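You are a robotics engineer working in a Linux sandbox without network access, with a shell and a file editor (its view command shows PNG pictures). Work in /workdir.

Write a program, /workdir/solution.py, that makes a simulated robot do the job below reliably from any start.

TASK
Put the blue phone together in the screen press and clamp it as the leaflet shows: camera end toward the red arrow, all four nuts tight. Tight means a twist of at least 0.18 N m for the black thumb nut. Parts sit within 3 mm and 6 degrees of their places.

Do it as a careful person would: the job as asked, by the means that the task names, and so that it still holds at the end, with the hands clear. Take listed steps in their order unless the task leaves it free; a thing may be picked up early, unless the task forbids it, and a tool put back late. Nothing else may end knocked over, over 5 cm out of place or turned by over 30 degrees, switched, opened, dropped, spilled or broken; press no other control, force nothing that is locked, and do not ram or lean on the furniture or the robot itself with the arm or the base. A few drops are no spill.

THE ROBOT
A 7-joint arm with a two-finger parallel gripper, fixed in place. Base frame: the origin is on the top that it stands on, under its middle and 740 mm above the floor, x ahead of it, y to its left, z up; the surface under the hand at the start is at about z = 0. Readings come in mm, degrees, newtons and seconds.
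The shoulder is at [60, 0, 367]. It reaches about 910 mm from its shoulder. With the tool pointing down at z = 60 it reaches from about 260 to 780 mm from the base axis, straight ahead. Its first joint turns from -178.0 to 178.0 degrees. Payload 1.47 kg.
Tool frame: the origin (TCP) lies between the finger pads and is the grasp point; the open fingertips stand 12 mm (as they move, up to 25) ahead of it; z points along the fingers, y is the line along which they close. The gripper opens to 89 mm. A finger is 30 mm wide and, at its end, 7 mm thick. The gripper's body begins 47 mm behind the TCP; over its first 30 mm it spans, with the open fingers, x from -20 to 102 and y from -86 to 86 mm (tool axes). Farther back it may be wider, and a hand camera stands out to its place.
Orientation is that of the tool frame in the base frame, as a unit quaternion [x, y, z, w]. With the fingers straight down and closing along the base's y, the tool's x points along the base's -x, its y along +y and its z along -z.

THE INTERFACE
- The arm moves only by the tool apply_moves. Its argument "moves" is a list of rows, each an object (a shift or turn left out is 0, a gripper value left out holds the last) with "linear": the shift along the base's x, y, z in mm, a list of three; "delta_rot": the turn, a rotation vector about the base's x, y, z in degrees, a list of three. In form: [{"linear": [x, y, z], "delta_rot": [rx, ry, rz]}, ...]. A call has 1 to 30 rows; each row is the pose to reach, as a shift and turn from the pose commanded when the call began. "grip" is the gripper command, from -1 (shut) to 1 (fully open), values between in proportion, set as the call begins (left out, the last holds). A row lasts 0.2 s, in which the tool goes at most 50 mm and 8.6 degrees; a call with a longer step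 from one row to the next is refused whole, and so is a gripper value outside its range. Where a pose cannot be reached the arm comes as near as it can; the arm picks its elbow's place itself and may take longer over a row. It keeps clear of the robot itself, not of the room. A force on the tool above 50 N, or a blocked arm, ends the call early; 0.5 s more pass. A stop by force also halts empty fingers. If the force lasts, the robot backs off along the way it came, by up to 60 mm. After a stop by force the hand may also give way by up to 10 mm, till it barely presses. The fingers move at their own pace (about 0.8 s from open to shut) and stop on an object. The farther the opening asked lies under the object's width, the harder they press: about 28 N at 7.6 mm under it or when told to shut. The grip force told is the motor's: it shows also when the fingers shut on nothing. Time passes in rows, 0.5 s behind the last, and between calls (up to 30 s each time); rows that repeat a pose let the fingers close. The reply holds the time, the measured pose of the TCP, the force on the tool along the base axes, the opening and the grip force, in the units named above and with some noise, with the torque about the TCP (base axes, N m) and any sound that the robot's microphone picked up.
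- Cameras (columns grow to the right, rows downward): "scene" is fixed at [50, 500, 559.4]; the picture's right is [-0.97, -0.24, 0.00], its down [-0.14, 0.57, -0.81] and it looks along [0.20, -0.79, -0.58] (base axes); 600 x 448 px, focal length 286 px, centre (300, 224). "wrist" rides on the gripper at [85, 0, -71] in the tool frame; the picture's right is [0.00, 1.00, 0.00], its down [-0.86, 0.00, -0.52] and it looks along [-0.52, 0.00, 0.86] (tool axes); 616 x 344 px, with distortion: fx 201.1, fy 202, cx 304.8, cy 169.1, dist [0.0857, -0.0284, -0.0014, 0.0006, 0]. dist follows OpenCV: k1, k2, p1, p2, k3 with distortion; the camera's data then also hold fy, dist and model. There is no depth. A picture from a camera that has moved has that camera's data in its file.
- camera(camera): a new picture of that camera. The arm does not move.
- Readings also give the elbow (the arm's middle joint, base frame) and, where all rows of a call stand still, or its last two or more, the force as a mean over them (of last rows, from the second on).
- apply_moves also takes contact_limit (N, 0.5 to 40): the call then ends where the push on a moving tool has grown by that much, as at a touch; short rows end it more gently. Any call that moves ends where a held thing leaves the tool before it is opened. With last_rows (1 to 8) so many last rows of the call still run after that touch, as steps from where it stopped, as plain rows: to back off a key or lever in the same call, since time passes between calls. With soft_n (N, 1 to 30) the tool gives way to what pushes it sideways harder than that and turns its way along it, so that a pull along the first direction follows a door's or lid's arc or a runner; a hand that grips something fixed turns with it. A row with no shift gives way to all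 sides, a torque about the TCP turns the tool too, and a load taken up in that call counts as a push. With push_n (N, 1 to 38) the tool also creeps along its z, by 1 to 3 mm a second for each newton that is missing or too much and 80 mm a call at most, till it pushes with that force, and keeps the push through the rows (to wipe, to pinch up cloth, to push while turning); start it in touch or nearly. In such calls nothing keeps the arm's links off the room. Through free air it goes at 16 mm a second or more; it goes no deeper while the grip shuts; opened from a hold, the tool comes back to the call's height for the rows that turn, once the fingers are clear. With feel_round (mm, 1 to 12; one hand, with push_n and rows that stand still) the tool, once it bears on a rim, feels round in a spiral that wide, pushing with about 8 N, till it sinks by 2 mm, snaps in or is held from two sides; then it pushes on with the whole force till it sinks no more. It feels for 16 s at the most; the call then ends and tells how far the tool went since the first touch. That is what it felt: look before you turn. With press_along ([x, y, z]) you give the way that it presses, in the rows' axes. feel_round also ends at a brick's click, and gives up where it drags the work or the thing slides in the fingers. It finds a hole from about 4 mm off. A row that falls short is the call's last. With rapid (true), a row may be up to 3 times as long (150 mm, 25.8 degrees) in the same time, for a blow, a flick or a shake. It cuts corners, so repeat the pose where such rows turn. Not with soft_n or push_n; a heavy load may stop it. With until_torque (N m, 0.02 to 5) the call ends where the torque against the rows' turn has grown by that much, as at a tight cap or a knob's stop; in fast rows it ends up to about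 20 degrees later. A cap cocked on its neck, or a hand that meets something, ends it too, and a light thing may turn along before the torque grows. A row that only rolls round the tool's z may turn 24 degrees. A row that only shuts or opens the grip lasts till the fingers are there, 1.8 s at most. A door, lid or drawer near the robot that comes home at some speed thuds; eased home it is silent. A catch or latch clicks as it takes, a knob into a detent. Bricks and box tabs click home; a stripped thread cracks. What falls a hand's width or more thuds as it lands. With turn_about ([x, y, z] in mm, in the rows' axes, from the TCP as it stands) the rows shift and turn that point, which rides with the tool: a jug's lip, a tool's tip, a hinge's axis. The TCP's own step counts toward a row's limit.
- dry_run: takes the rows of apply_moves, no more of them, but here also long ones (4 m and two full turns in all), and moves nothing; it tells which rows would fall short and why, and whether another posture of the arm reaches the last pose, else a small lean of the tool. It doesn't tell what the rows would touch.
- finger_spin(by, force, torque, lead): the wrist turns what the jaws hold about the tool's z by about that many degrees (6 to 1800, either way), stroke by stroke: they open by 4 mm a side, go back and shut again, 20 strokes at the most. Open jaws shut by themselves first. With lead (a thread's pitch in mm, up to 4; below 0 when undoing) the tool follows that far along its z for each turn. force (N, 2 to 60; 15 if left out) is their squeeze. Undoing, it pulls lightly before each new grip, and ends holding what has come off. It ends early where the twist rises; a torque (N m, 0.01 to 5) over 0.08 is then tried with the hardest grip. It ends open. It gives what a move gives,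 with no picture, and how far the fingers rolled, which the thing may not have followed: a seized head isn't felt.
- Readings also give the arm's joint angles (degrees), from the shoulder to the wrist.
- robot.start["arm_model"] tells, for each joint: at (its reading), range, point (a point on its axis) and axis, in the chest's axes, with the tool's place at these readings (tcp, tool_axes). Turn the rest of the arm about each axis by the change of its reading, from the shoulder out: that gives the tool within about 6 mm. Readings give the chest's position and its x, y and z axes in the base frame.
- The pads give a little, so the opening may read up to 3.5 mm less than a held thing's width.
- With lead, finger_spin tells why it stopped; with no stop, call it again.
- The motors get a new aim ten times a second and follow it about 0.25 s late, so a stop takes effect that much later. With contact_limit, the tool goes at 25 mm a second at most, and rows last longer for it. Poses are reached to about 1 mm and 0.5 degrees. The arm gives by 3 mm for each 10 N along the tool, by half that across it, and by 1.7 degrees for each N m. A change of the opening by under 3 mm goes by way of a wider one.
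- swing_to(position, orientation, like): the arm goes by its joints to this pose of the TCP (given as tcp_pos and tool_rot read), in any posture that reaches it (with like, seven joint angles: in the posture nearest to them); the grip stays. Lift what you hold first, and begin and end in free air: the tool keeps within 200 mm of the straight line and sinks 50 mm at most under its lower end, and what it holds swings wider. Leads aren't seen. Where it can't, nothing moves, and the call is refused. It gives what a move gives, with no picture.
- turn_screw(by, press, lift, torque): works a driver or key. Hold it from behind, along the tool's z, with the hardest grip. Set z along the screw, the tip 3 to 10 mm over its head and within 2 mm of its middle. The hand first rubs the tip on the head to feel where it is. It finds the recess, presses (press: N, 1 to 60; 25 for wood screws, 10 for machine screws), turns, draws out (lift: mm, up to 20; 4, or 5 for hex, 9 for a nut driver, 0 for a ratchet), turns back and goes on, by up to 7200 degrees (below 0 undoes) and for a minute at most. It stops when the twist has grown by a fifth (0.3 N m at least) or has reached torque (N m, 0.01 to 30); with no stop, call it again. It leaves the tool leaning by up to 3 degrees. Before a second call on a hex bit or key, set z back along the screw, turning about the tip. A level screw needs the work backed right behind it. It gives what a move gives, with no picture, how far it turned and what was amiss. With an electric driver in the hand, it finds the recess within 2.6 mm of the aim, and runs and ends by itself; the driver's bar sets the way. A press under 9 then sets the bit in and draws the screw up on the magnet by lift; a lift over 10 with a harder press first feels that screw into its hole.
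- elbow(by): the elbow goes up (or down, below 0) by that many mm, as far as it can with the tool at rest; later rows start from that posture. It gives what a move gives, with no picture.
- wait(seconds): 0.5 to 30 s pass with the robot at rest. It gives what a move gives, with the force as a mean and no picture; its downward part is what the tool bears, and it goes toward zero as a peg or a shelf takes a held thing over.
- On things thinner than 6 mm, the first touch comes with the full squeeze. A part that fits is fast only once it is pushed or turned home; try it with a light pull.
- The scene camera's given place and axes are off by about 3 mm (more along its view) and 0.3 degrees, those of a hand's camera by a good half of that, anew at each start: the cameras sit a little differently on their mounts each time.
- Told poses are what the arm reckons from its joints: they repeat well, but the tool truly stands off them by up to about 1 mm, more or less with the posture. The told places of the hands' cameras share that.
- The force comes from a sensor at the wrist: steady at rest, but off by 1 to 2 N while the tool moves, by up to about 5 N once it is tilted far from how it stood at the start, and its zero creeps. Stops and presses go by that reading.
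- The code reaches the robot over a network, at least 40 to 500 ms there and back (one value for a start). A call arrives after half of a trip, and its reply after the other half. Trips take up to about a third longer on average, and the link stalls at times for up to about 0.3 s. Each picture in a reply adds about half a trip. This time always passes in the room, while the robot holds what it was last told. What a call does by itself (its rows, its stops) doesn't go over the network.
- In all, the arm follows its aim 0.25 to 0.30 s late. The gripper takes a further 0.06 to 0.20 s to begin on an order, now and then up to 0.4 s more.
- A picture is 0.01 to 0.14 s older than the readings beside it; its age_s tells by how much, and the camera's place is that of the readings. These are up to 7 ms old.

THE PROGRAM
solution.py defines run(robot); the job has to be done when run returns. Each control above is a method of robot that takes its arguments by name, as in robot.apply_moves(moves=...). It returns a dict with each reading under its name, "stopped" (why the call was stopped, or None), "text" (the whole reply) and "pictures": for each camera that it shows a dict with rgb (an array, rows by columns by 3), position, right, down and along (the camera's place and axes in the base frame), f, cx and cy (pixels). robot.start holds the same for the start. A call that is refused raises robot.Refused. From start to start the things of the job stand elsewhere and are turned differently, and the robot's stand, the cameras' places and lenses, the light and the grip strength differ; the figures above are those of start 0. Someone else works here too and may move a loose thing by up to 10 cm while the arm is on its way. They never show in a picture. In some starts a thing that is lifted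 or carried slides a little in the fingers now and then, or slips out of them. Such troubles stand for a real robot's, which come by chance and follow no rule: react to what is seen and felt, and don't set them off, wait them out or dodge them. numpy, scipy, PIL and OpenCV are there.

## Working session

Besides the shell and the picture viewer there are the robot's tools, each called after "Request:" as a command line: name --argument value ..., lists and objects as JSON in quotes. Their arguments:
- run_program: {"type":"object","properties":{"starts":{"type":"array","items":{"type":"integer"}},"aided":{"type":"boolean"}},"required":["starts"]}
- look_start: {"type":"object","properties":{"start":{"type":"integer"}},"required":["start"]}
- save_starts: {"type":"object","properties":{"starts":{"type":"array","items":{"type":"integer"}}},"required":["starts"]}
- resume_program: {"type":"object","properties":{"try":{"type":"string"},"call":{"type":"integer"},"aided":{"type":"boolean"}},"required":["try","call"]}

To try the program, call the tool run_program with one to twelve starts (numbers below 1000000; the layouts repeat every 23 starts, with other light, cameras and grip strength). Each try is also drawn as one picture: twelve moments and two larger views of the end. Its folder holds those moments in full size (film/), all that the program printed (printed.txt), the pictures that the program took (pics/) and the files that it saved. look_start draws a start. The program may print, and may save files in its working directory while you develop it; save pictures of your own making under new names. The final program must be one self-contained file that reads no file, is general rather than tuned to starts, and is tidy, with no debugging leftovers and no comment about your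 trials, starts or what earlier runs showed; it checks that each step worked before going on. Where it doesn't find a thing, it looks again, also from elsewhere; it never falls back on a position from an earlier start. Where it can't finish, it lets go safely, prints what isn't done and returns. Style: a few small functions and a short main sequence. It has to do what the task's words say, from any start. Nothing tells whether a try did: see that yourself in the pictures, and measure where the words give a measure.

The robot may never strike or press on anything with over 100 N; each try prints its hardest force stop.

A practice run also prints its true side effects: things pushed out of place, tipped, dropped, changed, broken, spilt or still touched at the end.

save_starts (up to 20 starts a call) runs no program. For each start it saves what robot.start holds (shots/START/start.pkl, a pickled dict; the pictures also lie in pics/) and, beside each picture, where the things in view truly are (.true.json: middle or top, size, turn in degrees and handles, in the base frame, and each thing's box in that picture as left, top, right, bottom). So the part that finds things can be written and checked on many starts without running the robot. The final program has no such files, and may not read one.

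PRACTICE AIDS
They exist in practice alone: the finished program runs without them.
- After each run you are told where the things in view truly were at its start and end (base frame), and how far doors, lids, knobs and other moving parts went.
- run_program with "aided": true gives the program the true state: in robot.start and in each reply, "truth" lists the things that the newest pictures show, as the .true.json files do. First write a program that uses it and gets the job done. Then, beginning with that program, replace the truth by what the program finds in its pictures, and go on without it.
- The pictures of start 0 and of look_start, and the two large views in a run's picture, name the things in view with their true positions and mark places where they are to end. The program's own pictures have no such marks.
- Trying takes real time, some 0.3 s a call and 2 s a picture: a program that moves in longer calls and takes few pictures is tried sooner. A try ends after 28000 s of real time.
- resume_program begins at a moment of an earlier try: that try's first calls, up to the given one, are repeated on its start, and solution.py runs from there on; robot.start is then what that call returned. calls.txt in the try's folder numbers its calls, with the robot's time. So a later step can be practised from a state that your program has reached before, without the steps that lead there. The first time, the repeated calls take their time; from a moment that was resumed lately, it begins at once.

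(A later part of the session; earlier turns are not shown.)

View /workdir/tmp/a.png

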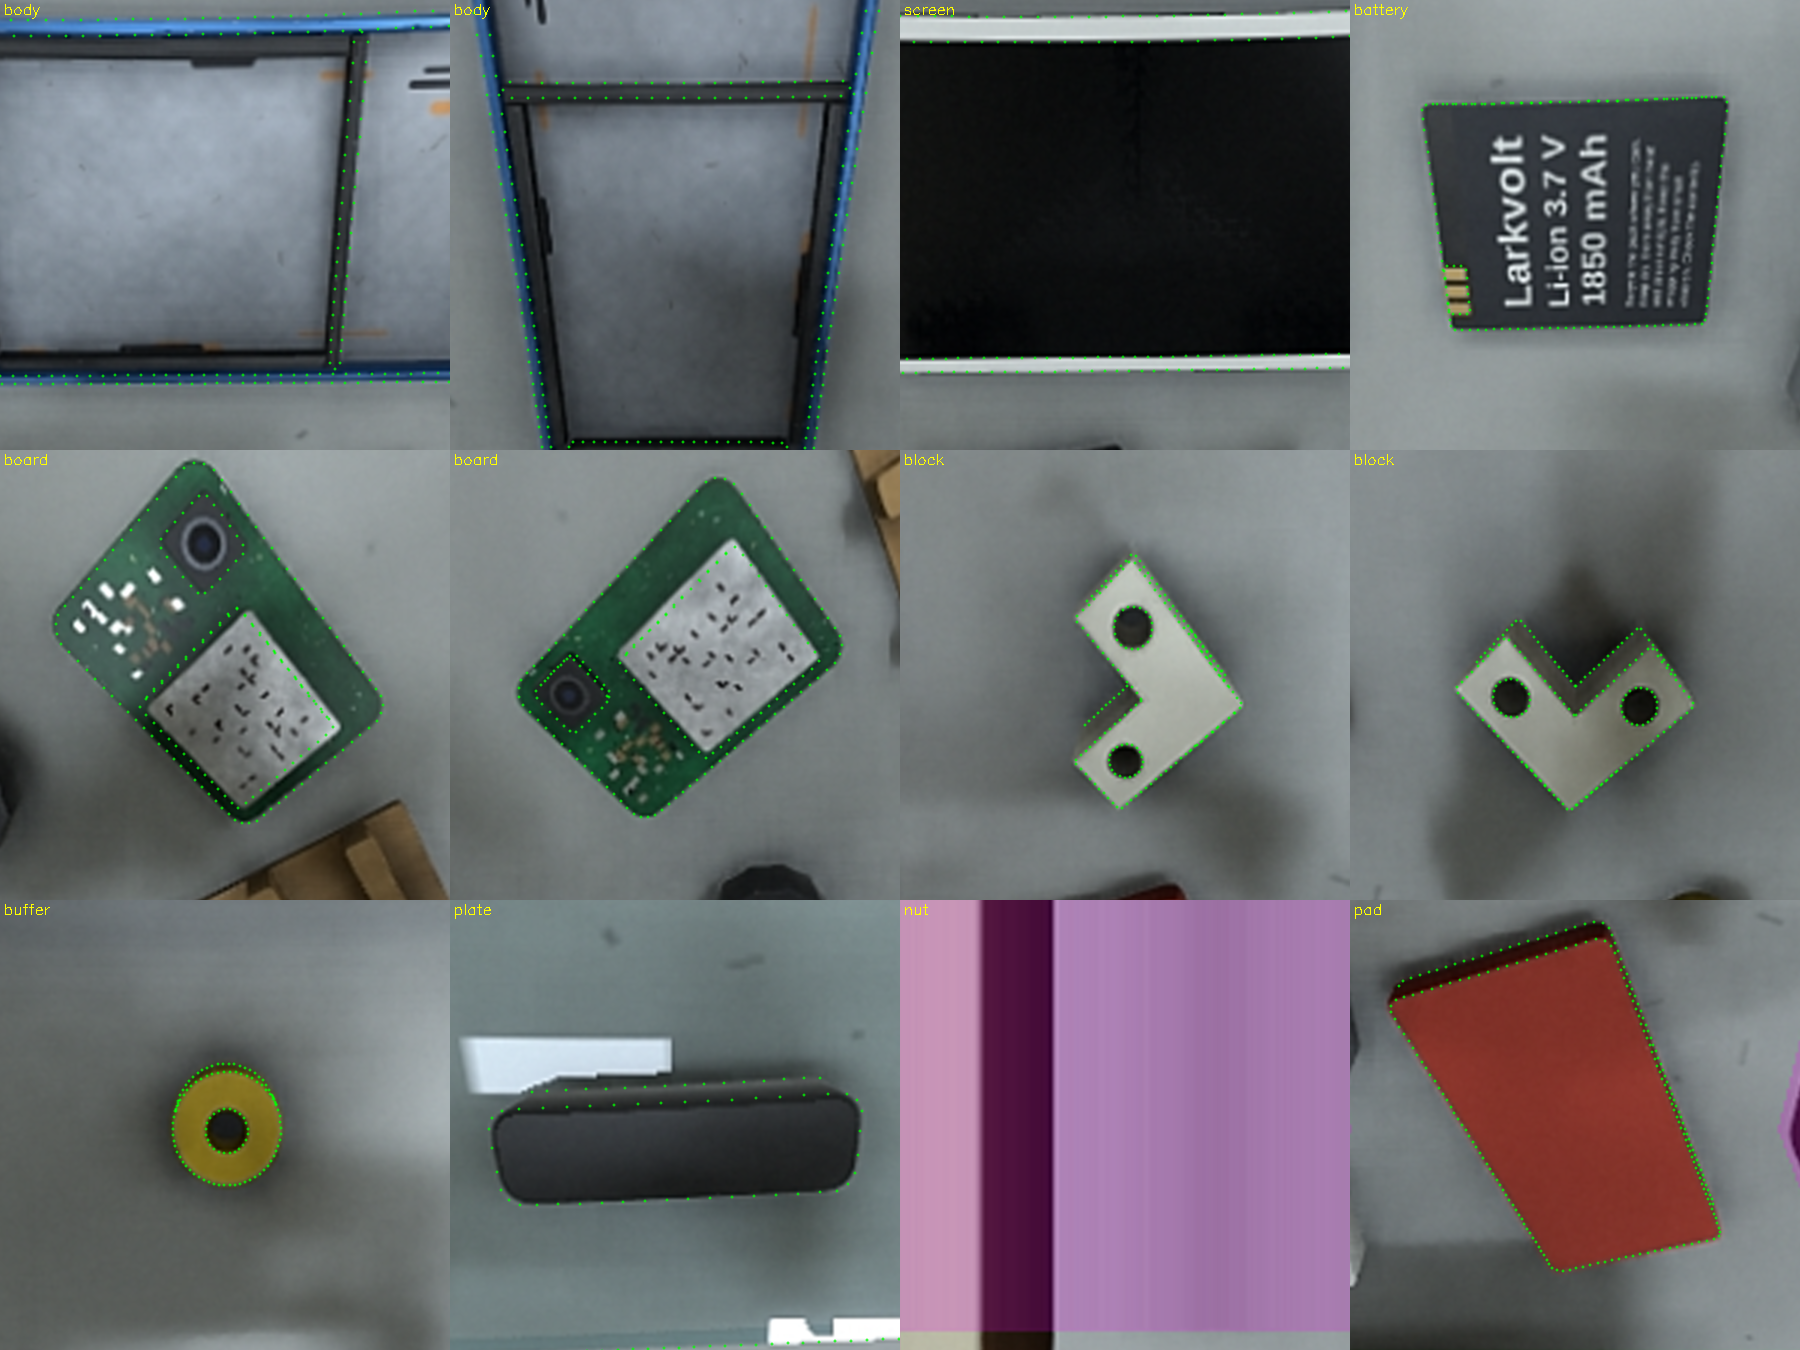

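```bash
cd /workdir && ls && cat src/a_geom.py
```

```text
ba.py
base_probe.py
dev.py
exp_common.py
mont.py
off.py
pics
press.pkl
runs
shots
solution.py
src
start0
t1.py
t2.py
t3.py
tmp
"""Assembles the blue phone in the screen press and clamps it.

Lengths are mm, angles degrees, poses 4x4 matrices. A part's frame has its origin on its
underside and x toward its camera end; the press's frame has x along the red arrow.
"""
from copy import copy
from dataclasses import dataclass, field
from functools import cached_property
from itertools import product

import cv2
import numpy as np
from scipy.spatial.transform import Rotation


# ---------------------------------------------------------------- poses

def pose(xyz=(0, 0, 0), turn=(0, 0, 0)):
    """Pose (or stack of poses) from a shift and a rotation vector."""
    T = np.zeros(np.broadcast(xyz, turn).shape[:-1] + (4, 4))
    T[..., :3, :3] = Rotation.from_rotvec(np.array(turn, float), degrees=True).as_matrix()
    T[..., :3, 3] = xyz
    T[..., 3, 3] = 1
    return T


def at(x=0.0, y=0.0, z=0.0, yaw=0.0):
    return pose((x, y, z), (0, 0, yaw))


def carry(T, points):
    return np.asarray(points, float) @ np.swapaxes(T[..., :3, :3], -1, -2) + (
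        T[:3, 3] if T.ndim == 2 else T[:, None, :3, 3])


def twist(T):
    """Shift and rotation vector of a pose, as six numbers."""
    return np.r_[T[:3, 3], Rotation.from_matrix(T[:3, :3]).as_rotvec(degrees=True)]


def nudge(T, step):
    """The pose shifted, and turned about its own origin, along the outer frame's axes."""
    step = np.asarray(step, float)
    moved = pose(turn=step[..., 3:]) @ T
    moved[..., :3, 3] = T[:3, 3] + step[..., :3]
    return moved


def wrap(angle):
    return (angle + 180) % 360 - 180


def yaw_of(T):
    return np.degrees(np.arctan2(T[1, 0], T[0, 0]))


def tilt_of(T):
    return np.degrees(np.arccos(min(1.0, abs(T[2, 2]))))


inv, norm = np.linalg.inv, np.linalg.norm
DOWN = pose(turn=(180, 0, 0))
RANDOM = np.random.default_rng(0)
CORNERS = [(1, 1), (-1, -1), (1, -1), (-1, 1)]


# ---------------------------------------------------------------- shapes

@dataclass
class Slab:
    """An upright prism with rounded corners; without height it is a painted mark."""
    x: float
    y: float
    length: float
    width: float
    radius: float
    foot: float
    top: float
    colour: str = ""

    def outline_distance(self, p):
        qx = abs(p[..., 0] - self.x) - self.length / 2 + self.radius
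        qy = abs(p[..., 1] - self.y) - self.width / 2 + self.radius
        return (np.hypot(np.maximum(qx, 0), np.maximum(qy, 0))
                + np.minimum(np.maximum(qx, qy), 0) - self.radius)

    def distance(self, p):
        side = self.outline_distance(p)
        up = np.maximum(p[..., 2] - self.top, self.foot - p[..., 2])
        return (np.hypot(np.maximum(side, 0), np.maximum(up, 0))
                + np.minimum(np.maximum(side, up), 0))

    def outline(self, step):
        """Points round the slab at height zero, and their outward normals."""
        half = np.array([self.length / 2, self.width / 2, 0]) - [self.radius, self.radius, 0]
        ends = half * np.array([(1, -1, 0), (1, 1, 0), (-1, 1, 0), (-1, -1, 0), (1, -1, 0)])
        centres, angles = [], []
        for k in range(4):
            for t in spread(norm(ends[k + 1] - ends[k]) / step):
                centres.append(ends[k] + t * (ends[k + 1] - ends[k]))
                angles.append(k)
            for t in spread(self.radius * 1.6 / min(step, 2.5)):
                centres.append(ends[k + 1])
                angles.append(k + t)
        angles = np.array(angles) * np.pi / 2
        normals = np.c_[np.cos(angles), np.sin(angles), 0 * angles]
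        return np.array(centres) + self.radius * normals + [self.x, self.y, 0], normals

    def hides(self, points, eye):
        rays = (eye - points) / (eye[2] - points[:, 2:])
        levels = np.linspace(self.top, self.foot, 2 + int((self.top - self.foot) / 3))
        rise = levels[:, None] - points[:, 2]
        inside = self.outline_distance(points + rise[..., None] * rays) < -0.2
        ahead = rise * np.sign(eye[2] - points[:, 2]) > 0.3
        return (inside & ahead).any(0) & (self.distance(points) > -0.3)


def spread(count):
    count = int(np.ceil(count))
    return (np.arange(count) + 0.5) / max(count, 1)


def disc(x, y, diameter, foot, top, colour=""):
    return Slab(x, y, diameter, diameter, diameter / 2, foot, top, colour)


class Shape:
    """A body made of slabs, with the edges and the colours that a camera sees of it."""

    def __init__(self, *slabs, step=2.5, polygon=()):
        self.slabs = slabs
        self.solids = [s for s in slabs if s.top > s.foot]
        self.colours = {s.colour: s.top for s in slabs if s.colour}
        rims = [rim for s in slabs for rim in self._rims(s, step)]
        for a, b in zip(np.array(polygon), np.roll(polygon, -1, 0)):
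            points = a + spread(norm(b - a))[1:-1, None] * (b - a)
            normal = np.cross(b - a, [0, 0, 1]) / norm(b - a)
            rims.append((points, normal + 0 * points, np.zeros(len(points), bool)))
        self.rim, self.normal, self.is_foot = map(np.concatenate, zip(*rims))
        self.size = norm(self.rim[:, :2], axis=1).max()

    def _rims(self, slab, step):
        points, normals = slab.outline(step)
        for z in {slab.foot, slab.top}:
            inward = 0 if slab.top == slab.foot else 0.3 if z == slab.foot else -0.3
            keep = (self.distance(points + 0.3 * normals + [0, 0, z + inward]) > 0) | (inward == 0)
            yield points[keep] + [0, 0, z], normals[keep], np.full(keep.sum(), inward > 0)

    def distance(self, points):
        return np.min([s.distance(points) for s in self.solids], axis=0)

    def outline_distance(self, points):
        return np.min([s.outline_distance(points) for s in self.solids], axis=0)

    def hides(self, points, eye):
        """Which of the points lie behind this shape, seen from the eye (all in its frame)."""
        return np.any([s.hides(points, eye) for s in self.solids], axis=0)

    def edges(self, eye):
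        """Points on the edges that show from the eye, and the edges' directions."""
        facing = ((eye - self.rim) * self.normal).sum(1) > 0
        shown = facing | ~self.is_foot
        points, along = [self.rim[shown]], [np.cross([0, 0, 1], self.normal[shown])]
        for s in self.solids:
            away = np.array([s.x - eye[0], s.y - eye[1], 0])
            if s.length == 2 * s.radius and norm(away) > 2 * s.radius:
                sine = s.radius / norm(away)
                for side, t in product((1, -1), spread((s.top - s.foot) / 2.5)):
                    out = side * np.sqrt(1 - sine ** 2) * away[[1, 0, 2]] * [-1, 1, 0] - away * sine
                    points.append([out * sine + [s.x, s.y, s.foot + t * (s.top - s.foot)]])
                    along.append([[0, 0, side]])
        points, along = np.concatenate(points), np.concatenate(along)
        shown = ~self.hides(points, eye)
        return points[shown], along[shown]

    def pattern(self, colour, points):
        """Seen from above: 1 where the shape has this colour, -1 in a band round that, else 0."""
        sign = np.zeros(points.shape[:-1])
        for s in self.slabs:
            if s.colour == colour:
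                sign[s.outline_distance(points) < min(5, s.width / 2)] = -1
        for s in self.slabs:
            inside = s.outline_distance(points) < 0
            sign[inside] = 1 if s.colour == colour else -abs(sign[inside]) * bool(s.colour)
        return sign

    @cached_property
    def spots(self):
        """For each colour, sample points of its pattern with their signs."""
        found = {}
        for colour, z in self.colours.items():
            points = RANDOM.uniform(-1, 1, (40000, 3)) * [self.size + 5, self.size + 5, 0] + [0, 0, z]
            sign = self.pattern(colour, points)
            keep = np.r_[np.flatnonzero(sign > 0)[:120], np.flatnonzero(sign < 0)[:120]]
            found[colour] = points[keep], sign[keep]
        return found


def balanced(sign):
    """Weights that take the mean over the positive places less the mean over the negative ones."""
    return ((sign > 0) / max(1, (sign > 0).sum()) - (sign < 0) / max(1, (sign < 0).sum())).astype("f4")


@dataclass(eq=False)
class Kind:
    """A sort of thing, and how it is handled."""
    name: str
    shape: Shape
    period: int = 360       # the turn after which it looks the same again
    grips: tuple = ()       # (x, y, direction of the tool's x, width) of the places to take it by
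    bite: float = 1.5       # height of the fingertips above its underside when it is held
    top: float = 8          # height at which the gripped faces end
    entry: float = 0        # height above its seat at which it meets its guides


@dataclass(eq=False)
class Thing:
    kind: Kind
    pose: np.ndarray
    placed: bool = False
    failed: list = field(default_factory=list)      # grasps that did not get hold of it

    def local(self, points):
        return carry(inv(self.pose), points)


def across(width, *places):
    return tuple((x, 0, 0, width) for x in places)


def all_round(width):
    return tuple((0, 0, yaw, width) for yaw in range(0, 180, 15))


PRESS = Kind("press", Shape(
    Slab(0, 0, 204, 112, 6, 0, 12),
    *(disc(a * x, b * y, *size) for a, b in CORNERS for x, y, *size in (
        (52, 35.4, 5, 12, 21), (67, 20.4, 5, 12, 21), (86, 40, 12, 12, 38.5), (86, 40, 6, 38.5, 61.7))),
    step=3, polygon=((80, -11, 12), (98, 0, 12), (80, 11, 12))))
BLOCK = Kind("corner block", Shape(
    Slab(0, 8, 28, 12, 0, 0, 22, "pale"), Slab(8, 0, 12, 28, 0, 0, 22, "pale"),
    disc(-7, 8, 6, 22, 22, "hole"), disc(8, -7, 6, 22, 22, "hole"), step=1.2),
    grips=((7, 0, 0, 28), (0, 7, 90, 28)), bite=6, top=22, entry=9)
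PAD = Kind("press pad", Shape(Slab(0, 0, 120, 57, 4, 0, 8, "red")),
           period=180, grips=across(57, 0, 20, -20, 40, -40))
BODY = Kind("phone body", Shape(
    Slab(0, 0, 120, 57, 7, 0, 8, "blue"), Slab(0, 0, 116.4, 53.4, 5.2, 8, 8),
    Slab(-51, 0, 13, 47, 2, 6, 6, "dark"), Slab(20.3, 0, 2, 53, 0, 6, 6, "dark"),
    disc(50, 16, 9.6, 1.2, 1.2)),
    grips=across(57, 0, 20, -20, 40, -40))
BATTERY = Kind("battery", Shape(
    Slab(0, 0, 62, 46, 1.5, 0, 4.6, "dark"), Slab(28.4, 13.6, 5, 11, 0, 4.6, 4.6, "gold"), step=2),
    grips=across(46, 0, 15, -15) + ((0, 0, 90, 62),), bite=1, top=4.6)
BOARD = Kind("main board", Shape(
    Slab(0, 0, 36, 51, 4, 0, 1.6, "green"), Slab(-3.5, -7, 24, 27, 1, 1.6, 3.2, "metal"),
    Slab(10, 16.5, 10, 10, 1.5, 1.6, 5), step=2),
    grips=((0, 0, 0, 51), (0, 0, 90, 36)), bite=-1, top=1.6)
SCREEN = Kind("touch screen", Shape(
    Slab(0, 0, 120, 57, 7, 0, 2.4, "pale"), Slab(0, 0, 93.5, 51, 0, 2.4, 2.4, "dark"),
    Slab(51.5, 0, 15, 18, 2, 2.4, 2.4, "red")),
    grips=across(57, 0, 20, -20, 40, -40), bite=-1.5, top=2.4)
PLATE = Kind("press plate", Shape(
    Slab(0, 0, 194, 104, 6, 0, 8, "glass"), Slab(0, 0, 64, 16, 4, 8, 32, "dark"), step=4),
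    period=180, grips=across(16, 0), bite=13, top=32)
BUFFER = Kind("buffer", Shape(disc(0, 0, 18, 0, 9, "yellow"), disc(0, 0, 7, 9, 9), step=1),
              period=0, grips=all_round(18), top=9)
NUT = Kind("thumb nut", Shape(disc(0, 0, 25.7, 0, 14, "dark"), disc(0, 0, 6.6, 14, 14), step=1),
           period=0, grips=all_round(26), bite=3, top=14)
LEAFLET = Kind("leaflet", Shape(Slab(0, 0, 420, 300, 0, -1, 0), step=8))
```

```bash
cd /workdir && cat src/b_vision.py && cat off.py && cat t3.py
```

```text
# ---------------------------------------------------------------- seeing

def ramp(value, low, high):
    return np.clip((value - low) / (high - low), 0, 1)


def sample(image, pixels, how=cv2.INTER_LINEAR):
    grid = pixels.astype("f4").reshape(-1, pixels.shape[-2], 2)
    return cv2.remap(image, grid, None, how).reshape(pixels.shape[:-1] + image.shape[2:])


def tip_depth(opening):
    """How far the fingertips stand ahead of the TCP; they swing on 55 mm links."""
    return np.sqrt(55 ** 2 - (opening / 2 - 9) ** 2) - 30


def camera_pose(picture):
    T = np.eye(4)
    axes = np.array([picture["right"], picture["down"], picture["along"]]).T
    T[:3, :3], T[:3, 3] = Rotation.from_matrix(axes).as_matrix(), picture["position"]
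    return T


class View:
    """A picture with its camera's pose, which is hand @ mount."""

    def __init__(self, picture, hand, mount, opening=None):
        self.rgb, self.hand, self.mount = np.asarray(picture["rgb"], "f4"), hand, mount
        self.focal = np.array([picture["f"], picture.get("fy", picture["f"])])
        self.centre = np.array([picture["cx"], picture["cy"]]) - 0.5
        self.lens = picture.get("dist", [0] * 5)
        self.clear = np.zeros(self.rgb.shape[:2], "f4")
        self.clear[2:-2, 2:-2] = 1
        if opening is not None:
            self._blank_gripper(opening)

    def _blank_gripper(self, opening):
        parts = [[(15.5, -0.6, 7.6, 0.6), (15.5, -0.6, 7.6, -18)],
                 [(15.5, -0.6, 12, -15), (15.5, -0.6, 12, -38)],
                 [(16, -0.6, 18, -37), (16, -0.6, 22, -50)],
                 [(12, -3, 20, -42), (12, -12, 60, -72)]]
        for part, side in product(parts, (1, -1)):
            corners = [(s * x, side * (opening / 2 + y), tip_depth(opening) + z)
                       for x, *span, z in part for y in span for s in (1, -1)]
            hull = cv2.convexHull(self.project(carry(self.hand, corners)).round().astype("i4"))
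            cv2.fillConvexPoly(self.clear, hull, 0)
        self.clear[int(self.project(carry(self.hand, (22, 0, -45)))[1]):] = 0

    @property
    def pose(self):
        return self.hand @ self.mount

    @property
    def eye(self):
        return self.pose[:3, 3]

    def project(self, points):
        p = (points - self.eye) @ self.pose[:3, :3]
        x, y = np.moveaxis(p[..., :2] / np.maximum(p[..., 2:], 1), -1, 0).clip(-9, 9)
        k1, k2, p1, p2, k3 = self.lens
        r = np.minimum(x * x + y * y, 3.4)
        gain = 1 + r * (k1 + r * (k2 + r * k3))
        bent = [x * gain + 2 * p1 * x * y + p2 * (r + 2 * x * x),
                y * gain + 2 * p2 * x * y + p1 * (r + 2 * y * y)]
        return np.stack(bent, -1) * self.focal + self.centre

    def on_level(self, pixels, z):
        """Where the rays through these pixels meet the level plane at z."""
        bent = ((pixels - self.centre) / self.focal).reshape(-1, 1, 2)
        rays = cv2.undistortPoints(bent, np.eye(3), np.array(self.lens, float))[:, 0]
        rays = np.c_[rays, np.ones(len(rays))] @ self.pose[:3, :3].T
        return self.eye + rays * (z - self.eye[2]) / rays[:, 2:]

    def shows(self, points, others=()):
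        shown = sample(self.clear, self.project(points)) > 0.99
        for other in others:
            if shown.any():
                shown[shown] = ~other.kind.shape.hides(other.local(points[shown]), other.local(self.eye))
        return shown

    @cached_property
    def smooth(self):
        return cv2.GaussianBlur(self.rgb, (0, 0), 0.6)

    @cached_property
    def maps(self):
        """How well each pixel fits each colour, judged against the grey of the bench top."""
        logs = np.log(self.smooth + 10)
        warmth, light = logs[..., 0] - logs[..., 2], logs.mean(2)
        lit = (self.clear > 0) & (light > np.percentile(light[self.clear > 0], 80) - 0.5)
        grey = lit & (abs(warmth - np.percentile(warmth[lit], 30)) < 0.05)
        red, green, blue = np.moveaxis(logs - np.median(logs[grey], 0), 2, 0)
        light, a, b = (red + green + blue) / 3, red - green, green - blue
        plain = ramp(np.hypot(a, b), 0.32, 0.2)
        around = cv2.medianBlur((light[::3, ::3] * 80 + 170).clip(0, 255).astype("u1"), 27)
        around = (cv2.resize(around, light.shape[::-1]).astype("f4") - 170) / 80
        pits = cv2.morphologyEx(light, cv2.MORPH_BLACKHAT, cv2.getStructuringElement(cv2.MORPH_ELLIPSE, (17, 17)))
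        slope = np.hypot(*(norm(cv2.Sobel(logs, -1, *axis), axis=2) for axis in ((1, 0), (0, 1)))) / 8
        maps = dict(
            red=ramp(a, 0.35, 0.6) * ramp(b, 0.7, 0.45),
            yellow=ramp(b, 0.45, 0.75) * ramp(a, 0.45, 0.3),
            gold=ramp(b, 0.12, 0.25) * ramp(a, 0.45, 0.3) * ramp(a, 0, 0.06),
            blue=ramp(a + b, -0.2, -0.45) * ramp(b, -0.05, -0.15),
            green=ramp(a, -0.12, -0.25) * ramp(b, 0.03, 0.12),
            glass=ramp(b - a, 0.02, 0.06) * ramp(a, -0.01, -0.05) * plain,
            dark=ramp(light, -0.4, -0.7) * plain,
            metal=ramp(light, -0.7, -0.4) * plain,
            pale=ramp(light - np.maximum(around, -0.3), 0.03, 0.18) * plain,
            hole=ramp(pits, 0.15, 0.5),
            bare=ramp(abs(light + 0.1), 0.4, 0.3) * ramp(np.hypot(a, b), 0.1, 0.07),
            edge=cv2.GaussianBlur(slope / (slope + 0.08), (0, 0), 0.7))
        return {name: (image * self.clear).astype("f4") for name, image in maps.items()}

    def find_edges(self, points, along, window):
        """For each point: the nearest strong edge's pixel, the normal there, and a weight."""
        pixels = self.project(points)
        tangent = self.project(points + along) - pixels
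        tangent /= norm(tangent, axis=1, keepdims=True) + 1e-9
        normal = tangent[:, ::-1] * [1, -1]
        offsets = np.arange(-window - 1.5, window + 1.6, 0.5)
        line = pixels[:, None] + offsets[:, None] * normal[:, None]
        profile = np.mean([sample(self.smooth, line + k * tangent[:, None], cv2.INTER_CUBIC) for k in (-1, 0, 1)], 0)
        slope = norm(profile[:, 2:] - profile[:, :-2], axis=2)
        before, peak, after, offsets = slope[:, :-2], slope[:, 1:-1], slope[:, 2:], offsets[2:-2]
        merit = ((peak >= before) & (peak >= after)) * np.sqrt(peak) * np.exp(-(offsets / window) ** 2)
        merit *= sample(self.clear, line[:, 2:-2]) > 0.99
        best = np.arange(len(points)), merit.argmax(1)
        bend = np.minimum(before[best] - 2 * peak[best] + after[best], -1e-6)
        shift = offsets[best[1]] + np.clip((before[best] - after[best]) / bend / 4, -0.3, 0.3)
        return pixels + shift[:, None] * normal, normal, ramp(peak[best], 3, 16) * (merit[best] > 0)


def seen_edges(thing, view, others):
    points, along = thing.kind.shape.edges(thing.local(view.eye))
    shown = view.shows(carry(thing.pose, points), others)
    return points[shown], along[shown]


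def edge_equations(thing, view, others, window):
    """Pixel errors of the model's edges, their weights, and how they change per mm along each axis."""
    points, along = seen_edges(thing, view, others)
    points = carry(thing.pose, points)
    if not len(points):
        return points, np.zeros(0), np.zeros(0), points
    found, normal, weight = view.find_edges(points, along @ thing.pose[:3, :3].T, window)
    pixels = view.project(points)
    slope = np.array([((view.project(points + axis) - pixels) * normal).sum(1) for axis in np.eye(3) / 10]).T
    error = ((found - pixels) * normal).sum(1)
    return points, error, weight / (1 + (error / (0.4 * window)) ** 2), 10 * slope


def fit_edges(thing, views, doubt, others=(), prior=None, windows=(2.5, 2, 1.5, 1.5, 1, 1, 1)):
    """Pulls the thing's pose onto the edges in the views; returns the share of its edges found."""
    prior, stiffness = thing.pose if prior is None else prior, 1 / np.square(doubt)
    for window in windows:
        equations = [edge_equations(thing, view, others, window) for view in views]
        points, error, weight, slope = map(np.concatenate, zip(*equations))
        J = np.c_[slope, np.radians(np.cross(points - thing.pose[:3, 3], slope))]
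        off = np.r_[(thing.pose - prior)[:3, 3], twist(thing.pose @ inv(prior))[3:]]
        step = np.linalg.solve(J.T * weight @ J + np.diag(stiffness), J.T @ (weight * error) - stiffness * off)
        thing.pose = nudge(thing.pose, step)
    return (weight > 0.2).sum() / max(len(weight), 30)


def colour_probes(thing, view, others):
    """For each colour of the thing, the points to test in this view and their weights."""
    shape, eye = thing.kind.shape, thing.local(view.eye)
    for colour, (points, sign) in shape.spots.items():
        keep = view.shows(carry(thing.pose, points), others)
        for s in shape.solids:
            if s.colour == colour:
                keep &= ~s.hides(eye + 1.5 * (points - eye), eye) | (s.outline_distance(points) < 0)
        if (sign[keep] > 0).sum() > 10:
            yield colour, points[keep], balanced(sign[keep])


def likeness(thing, views, others=()):
    """From 0 to 1: how well the colours of the thing show where its pose says they should."""
    scores = {}
    for view in views:
        for colour, points, weights in colour_probes(thing, view, others):
            score = sample(view.maps[colour], view.project(carry(thing.pose, points))) @ weights
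            scores.setdefault(colour, []).append(score)
    means = [max(np.mean(s), 0.03) for s in scores.values()]
    return float(np.exp(np.mean(np.log(means)))) if means else 0.0


def search_pose(thing, views, doubt, others=(), ignore=""):
    """Moves the thing to the pose nearby that fits colours and edges best (cross-entropy search)."""
    probes = []
    for view in views:
        colours = [p for p in colour_probes(thing, view, others) if p[0] != ignore]
        probes += [(view, colour, points, weights / len(colours)) for colour, points, weights in colours]
        points = seen_edges(thing, view, others)[0]
        if len(points):
            probes.append((view, "edge", points, np.full(len(points), 1.5 / max(len(points), 30))))
    mean, cover = np.zeros(6), np.eye(6)
    for count in (900, 400, 300, 200, 200, 200, 200):
        steps = RANDOM.multivariate_normal(mean, cover, count)
        poses = nudge(thing.pose, steps * doubt)
        score = -0.01 * (steps ** 2).sum(1)
        for view, name, points, weights in probes:
            score += sample(view.maps[name], view.project(carry(poses, points))) @ weights / len(views)
        best = steps[np.argsort(-score)[:25]]
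        mean, cover = best[:8].mean(0), 0.8 * np.cov(best.T) + 0.2 * cover
    thing.pose = nudge(thing.pose, mean * doubt)


def mosaic(views, name, grid, others=()):
    """A colour map laid out on a grid of points, each taken from the views most nearly above it."""
    total, weights = np.zeros(grid.shape[:2]), np.zeros(grid.shape[:2])
    for view in views:
        rays = view.eye - grid
        weight = (rays[..., 2] / norm(rays, axis=2)) ** 24 * view.shows(grid, others)
        total += weight * sample(view.maps[name], view.project(grid))
        weights += weight
    return (total / (weights + 1e-12)).astype("f4")


def square_grid(half, step):
    line = np.arange(-(half // step), half // step + 1) * step
    return np.stack([*np.meshgrid(line, line), np.zeros((len(line),) * 2)], -1)


def spot(kind, views, middle, half, count, others=(), within=None):
    """Rough poses of the likeliest things of this kind lying flat in a square round the middle."""
    shape = kind.shape
    step = 1.25 if shape.size < 25 else 2.0
    grid, patch = square_grid(half + shape.size, step) + middle, square_grid(shape.size + 6, step)
    maps = {c: mosaic(views, c, grid + [0, 0, z], others) for c, z in shape.colours.items()}
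    best, turn = np.zeros(grid.shape[:2], "f4"), np.zeros(grid.shape[:2])
    for yaw in range(0, kind.period or 1, 5 if shape.size > 50 else 12):
        local = carry(at(yaw=-yaw), patch)
        score = np.prod([np.maximum(cv2.filter2D(image, -1, balanced(shape.pattern(c, local))), 0.04)
                         for c, image in maps.items()], 0)
        turn[score > best], best = yaw, np.maximum(best, score)
    if within:
        best *= within(grid)
    for _ in range(count):
        cell = np.unravel_index(best.argmax(), best.shape)
        if best[cell] ** (1 / len(maps)) < 0.17:
            return
        yield Thing(kind, at(*grid[cell], turn[cell]))
        cv2.circle(best, (int(cell[1]), int(cell[0])), int(min(shape.size + 4, 40) / step), 0, -1)


def measure(thing, views, others=()):
    """Turns a rough pose into an exact one; returns how sure that is, from 0 to 1."""
    lean = 12 if thing.kind in (BATTERY, BOARD) else 1 if thing.kind is PLATE else 4
    doubt = np.array([3, 3, 4, lean, lean, 5 if thing.kind.period else 0.01])
    tries = []
    for flip in (0, 180) if thing.kind in (BATTERY, BOARD, BODY) else (0,):
        guess = Thing(thing.kind, thing.pose @ at(yaw=flip))
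        search_pose(guess, views, doubt, others)
        edges = fit_edges(guess, views, doubt, others)
        tries.append((np.sqrt(edges * likeness(guess, views, others)), guess.pose))
    sureness, thing.pose = max(tries, key=lambda t: t[0])
    return sureness


def spot_press(view):
    """(Score, pose) for each red speck that may be the arrow on the press's plain metal base."""
    _, _, stats, middles = cv2.connectedComponentsWithStats((view.maps["red"] > 0.3).astype("u1"))
    logs, line = np.log(view.rgb + 10), np.linspace(-1, 1, 25)
    for middle, area in zip(middles[1:], stats[1:, 4]):
        arrow, right, below = view.on_level(middle + [(0, 0), (1, 0), (0, 1)], 12)
        if not 50 < area * norm(np.cross(right - arrow, below - arrow)) < 350 or norm(arrow) > 900:
            continue
        poses = pose(arrow, np.arange(0, 360, 1.5)[:, None] * [0, 0, 1]) @ at(-86, 0, -12)

        def colours(x, y):
            points = np.stack(np.broadcast_arrays(x, y, 12), -1).reshape(-1, 3)
            return sample(logs, view.project(carry(poses, points)))

        steps = [colours(90 * line, s * 53) - colours(90 * line, s * 59) for s in (1, -1)]
        steps += [colours(s * 99, 45 * line) - colours(s * 105, 45 * line) for s in (1, -1)]
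        face = colours(np.linspace(-90, 65, 20)[:, None], np.linspace(-48, 48, 10))
        tint, light = face - face.mean(2, keepdims=True), face.mean(2)
        score = (ramp(norm(steps, axis=3), 0, 0.25).mean((0, 2))
                 - 8 * norm(tint - np.median(tint, 1)[:, None], axis=2).mean(1)
                 - 3 * abs(light[:, 10:] - light[:, :-10]).mean(1))
        yield score.max(), poses[score.argmax()]


def calibrate(press, views):
    """Fits the press's pose and the camera's place on the hand together; returns the latter."""
    stiffness, moved = 1 / np.square([50, 50, 0.01, 0.02, 0.02, 20, 2, 2, 3, 0.2, 0.2, 0.2]), np.zeros(12)
    for window in (6, 5, 4, 3, 3, 2, 2, 1.5, 1.5, 1, 1):
        normal, pull = np.diag(stiffness), -stiffness * moved
        for view in views:
            points, error, weight, slope = edge_equations(press, view, (), window)
            levers = [np.radians(np.cross(points - origin, slope)) for origin in (press.pose[:3, 3], view.eye)]
            J = np.c_[slope, levers[0], -slope @ view.hand[:3, :3], -levers[1] @ view.hand[:3, :3]]
            normal, pull = normal + J.T * weight @ J, pull + J.T @ (weight * error)
        step = np.linalg.solve(normal, pull)
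        moved += step
        press.pose = nudge(press.pose, step[:6])
        for view in views:
            view.mount = nudge(view.mount, step[6:])
    return views[0].mount
from dev import *
import time
for f in sorted(glob.glob('src/[a-y]_*.py')): exec(compile(open(f).read(),f,'exec'))
_d=pickle.load(open('shots/0/start.pkl','rb'))
M0=np.eye(4);M0[:3,:3]=np.array([[0,1,0],[-.8558,0,-.5173],[-.5173,0,.8558]]).T;M0[:3,3]=[85.2,0,-70.8]
def mkview(f,op=89,corr=np.zeros(6)):
    p=loadpic(f);return View(p,camera_pose(p)@inv(M0),nudge(M0,corr),op)
def overlay(view,ths,sc=3,crop=None,text='',others=()):
    im=view.rgb[:,:,::-1].copy();im[view.clear==0]=im[view.clear==0]*.8+[50,0,50]
    im=cv2.resize(im.clip(0,255).astype('u1'),None,fx=sc,fy=sc,interpolation=cv2.INTER_CUBIC)
    for t in ths:
        for u in view.project(carry(t.pose,seen_edges(t,view,others)[0])): cv2.circle(im,tuple(int(round(x)) for x in (u+.5)*sc-.5),1 if sc>2 else 0,(0,255,0),-1)
    if crop:
        c=(view.project(carry(ths[0].pose,[0,0,5]))*sc).astype(int)
        im=cv2.getRectSubPix(im,(crop,crop),(float(c[0]),float(c[1])))
    cv2.putText(im,text,(3,14),0,.5,(0,255,255),1)
    return im
KINDS=dict(block=BLOCK,pad=PAD,body=BODY,battery=BATTERY,board=BOARD,screen=SCREEN,plate=PLATE,buffer=BUFFER,nut=NUT)
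from off import *
fs=sorted(glob.glob('runs/005_start11/pics/*_wrist.png'))[9:15]+[sorted(glob.glob('runs/007_start11/pics/*_wrist.png'))[k] for k in (29,30)]
V=[mkview(f) for f in fs];press=Thing(PRESS,max(spot_press(V[1]),key=lambda t:t[0])[1]);print(twist(press.pose))
t=time.time();M=calibrate(press,V);corr=np.r_[(M-M0)[:3,3],twist(M@inv(M0))[3:]];print(twist(press.pose),corr,time.time()-t)
fs=sorted(glob.glob('runs/007_start11/pics/*_wrist.png'))[9:]
ims=[]
for n,ks,c in (('body',(0,1),(82,-484)),('body',(2,3),(82,-484)),('screen',(4,5),(240,-606)),('battery',(8,9),(261,-518)),('board',(10,11),(426,-602)),('board',(12,13),(426,-602)),('block',(14,15),(356,-68)),('block',(16,17),(356,-68)),('buffer',(18,19),(149,-380)),('plate',(20,21),(397,-354)),('nut',(24,25),(355,-668)),('pad',(14,15),(268,-189))):
    V=[mkview(fs[k],corr=corr) for k in ks];t=time.time()
    for i,th in enumerate(spot(KINDS[n],V,(*c,0),100,2)):
        r=twist(th.pose);t1=time.time();s=measure(th,V);print(n,c,r[[0,1,5]],twist(th.pose),'%.2f like %.2f tilt %.1f'%(s,likeness(th,V),tilt_of(th.pose)),'t %.1f %.1f'%(t1-t,time.time()-t1))
        if i==0: ims.append(overlay(V[0],[th],crop=450,text=n))
mont(ims,4,'tmp/a.png')
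```

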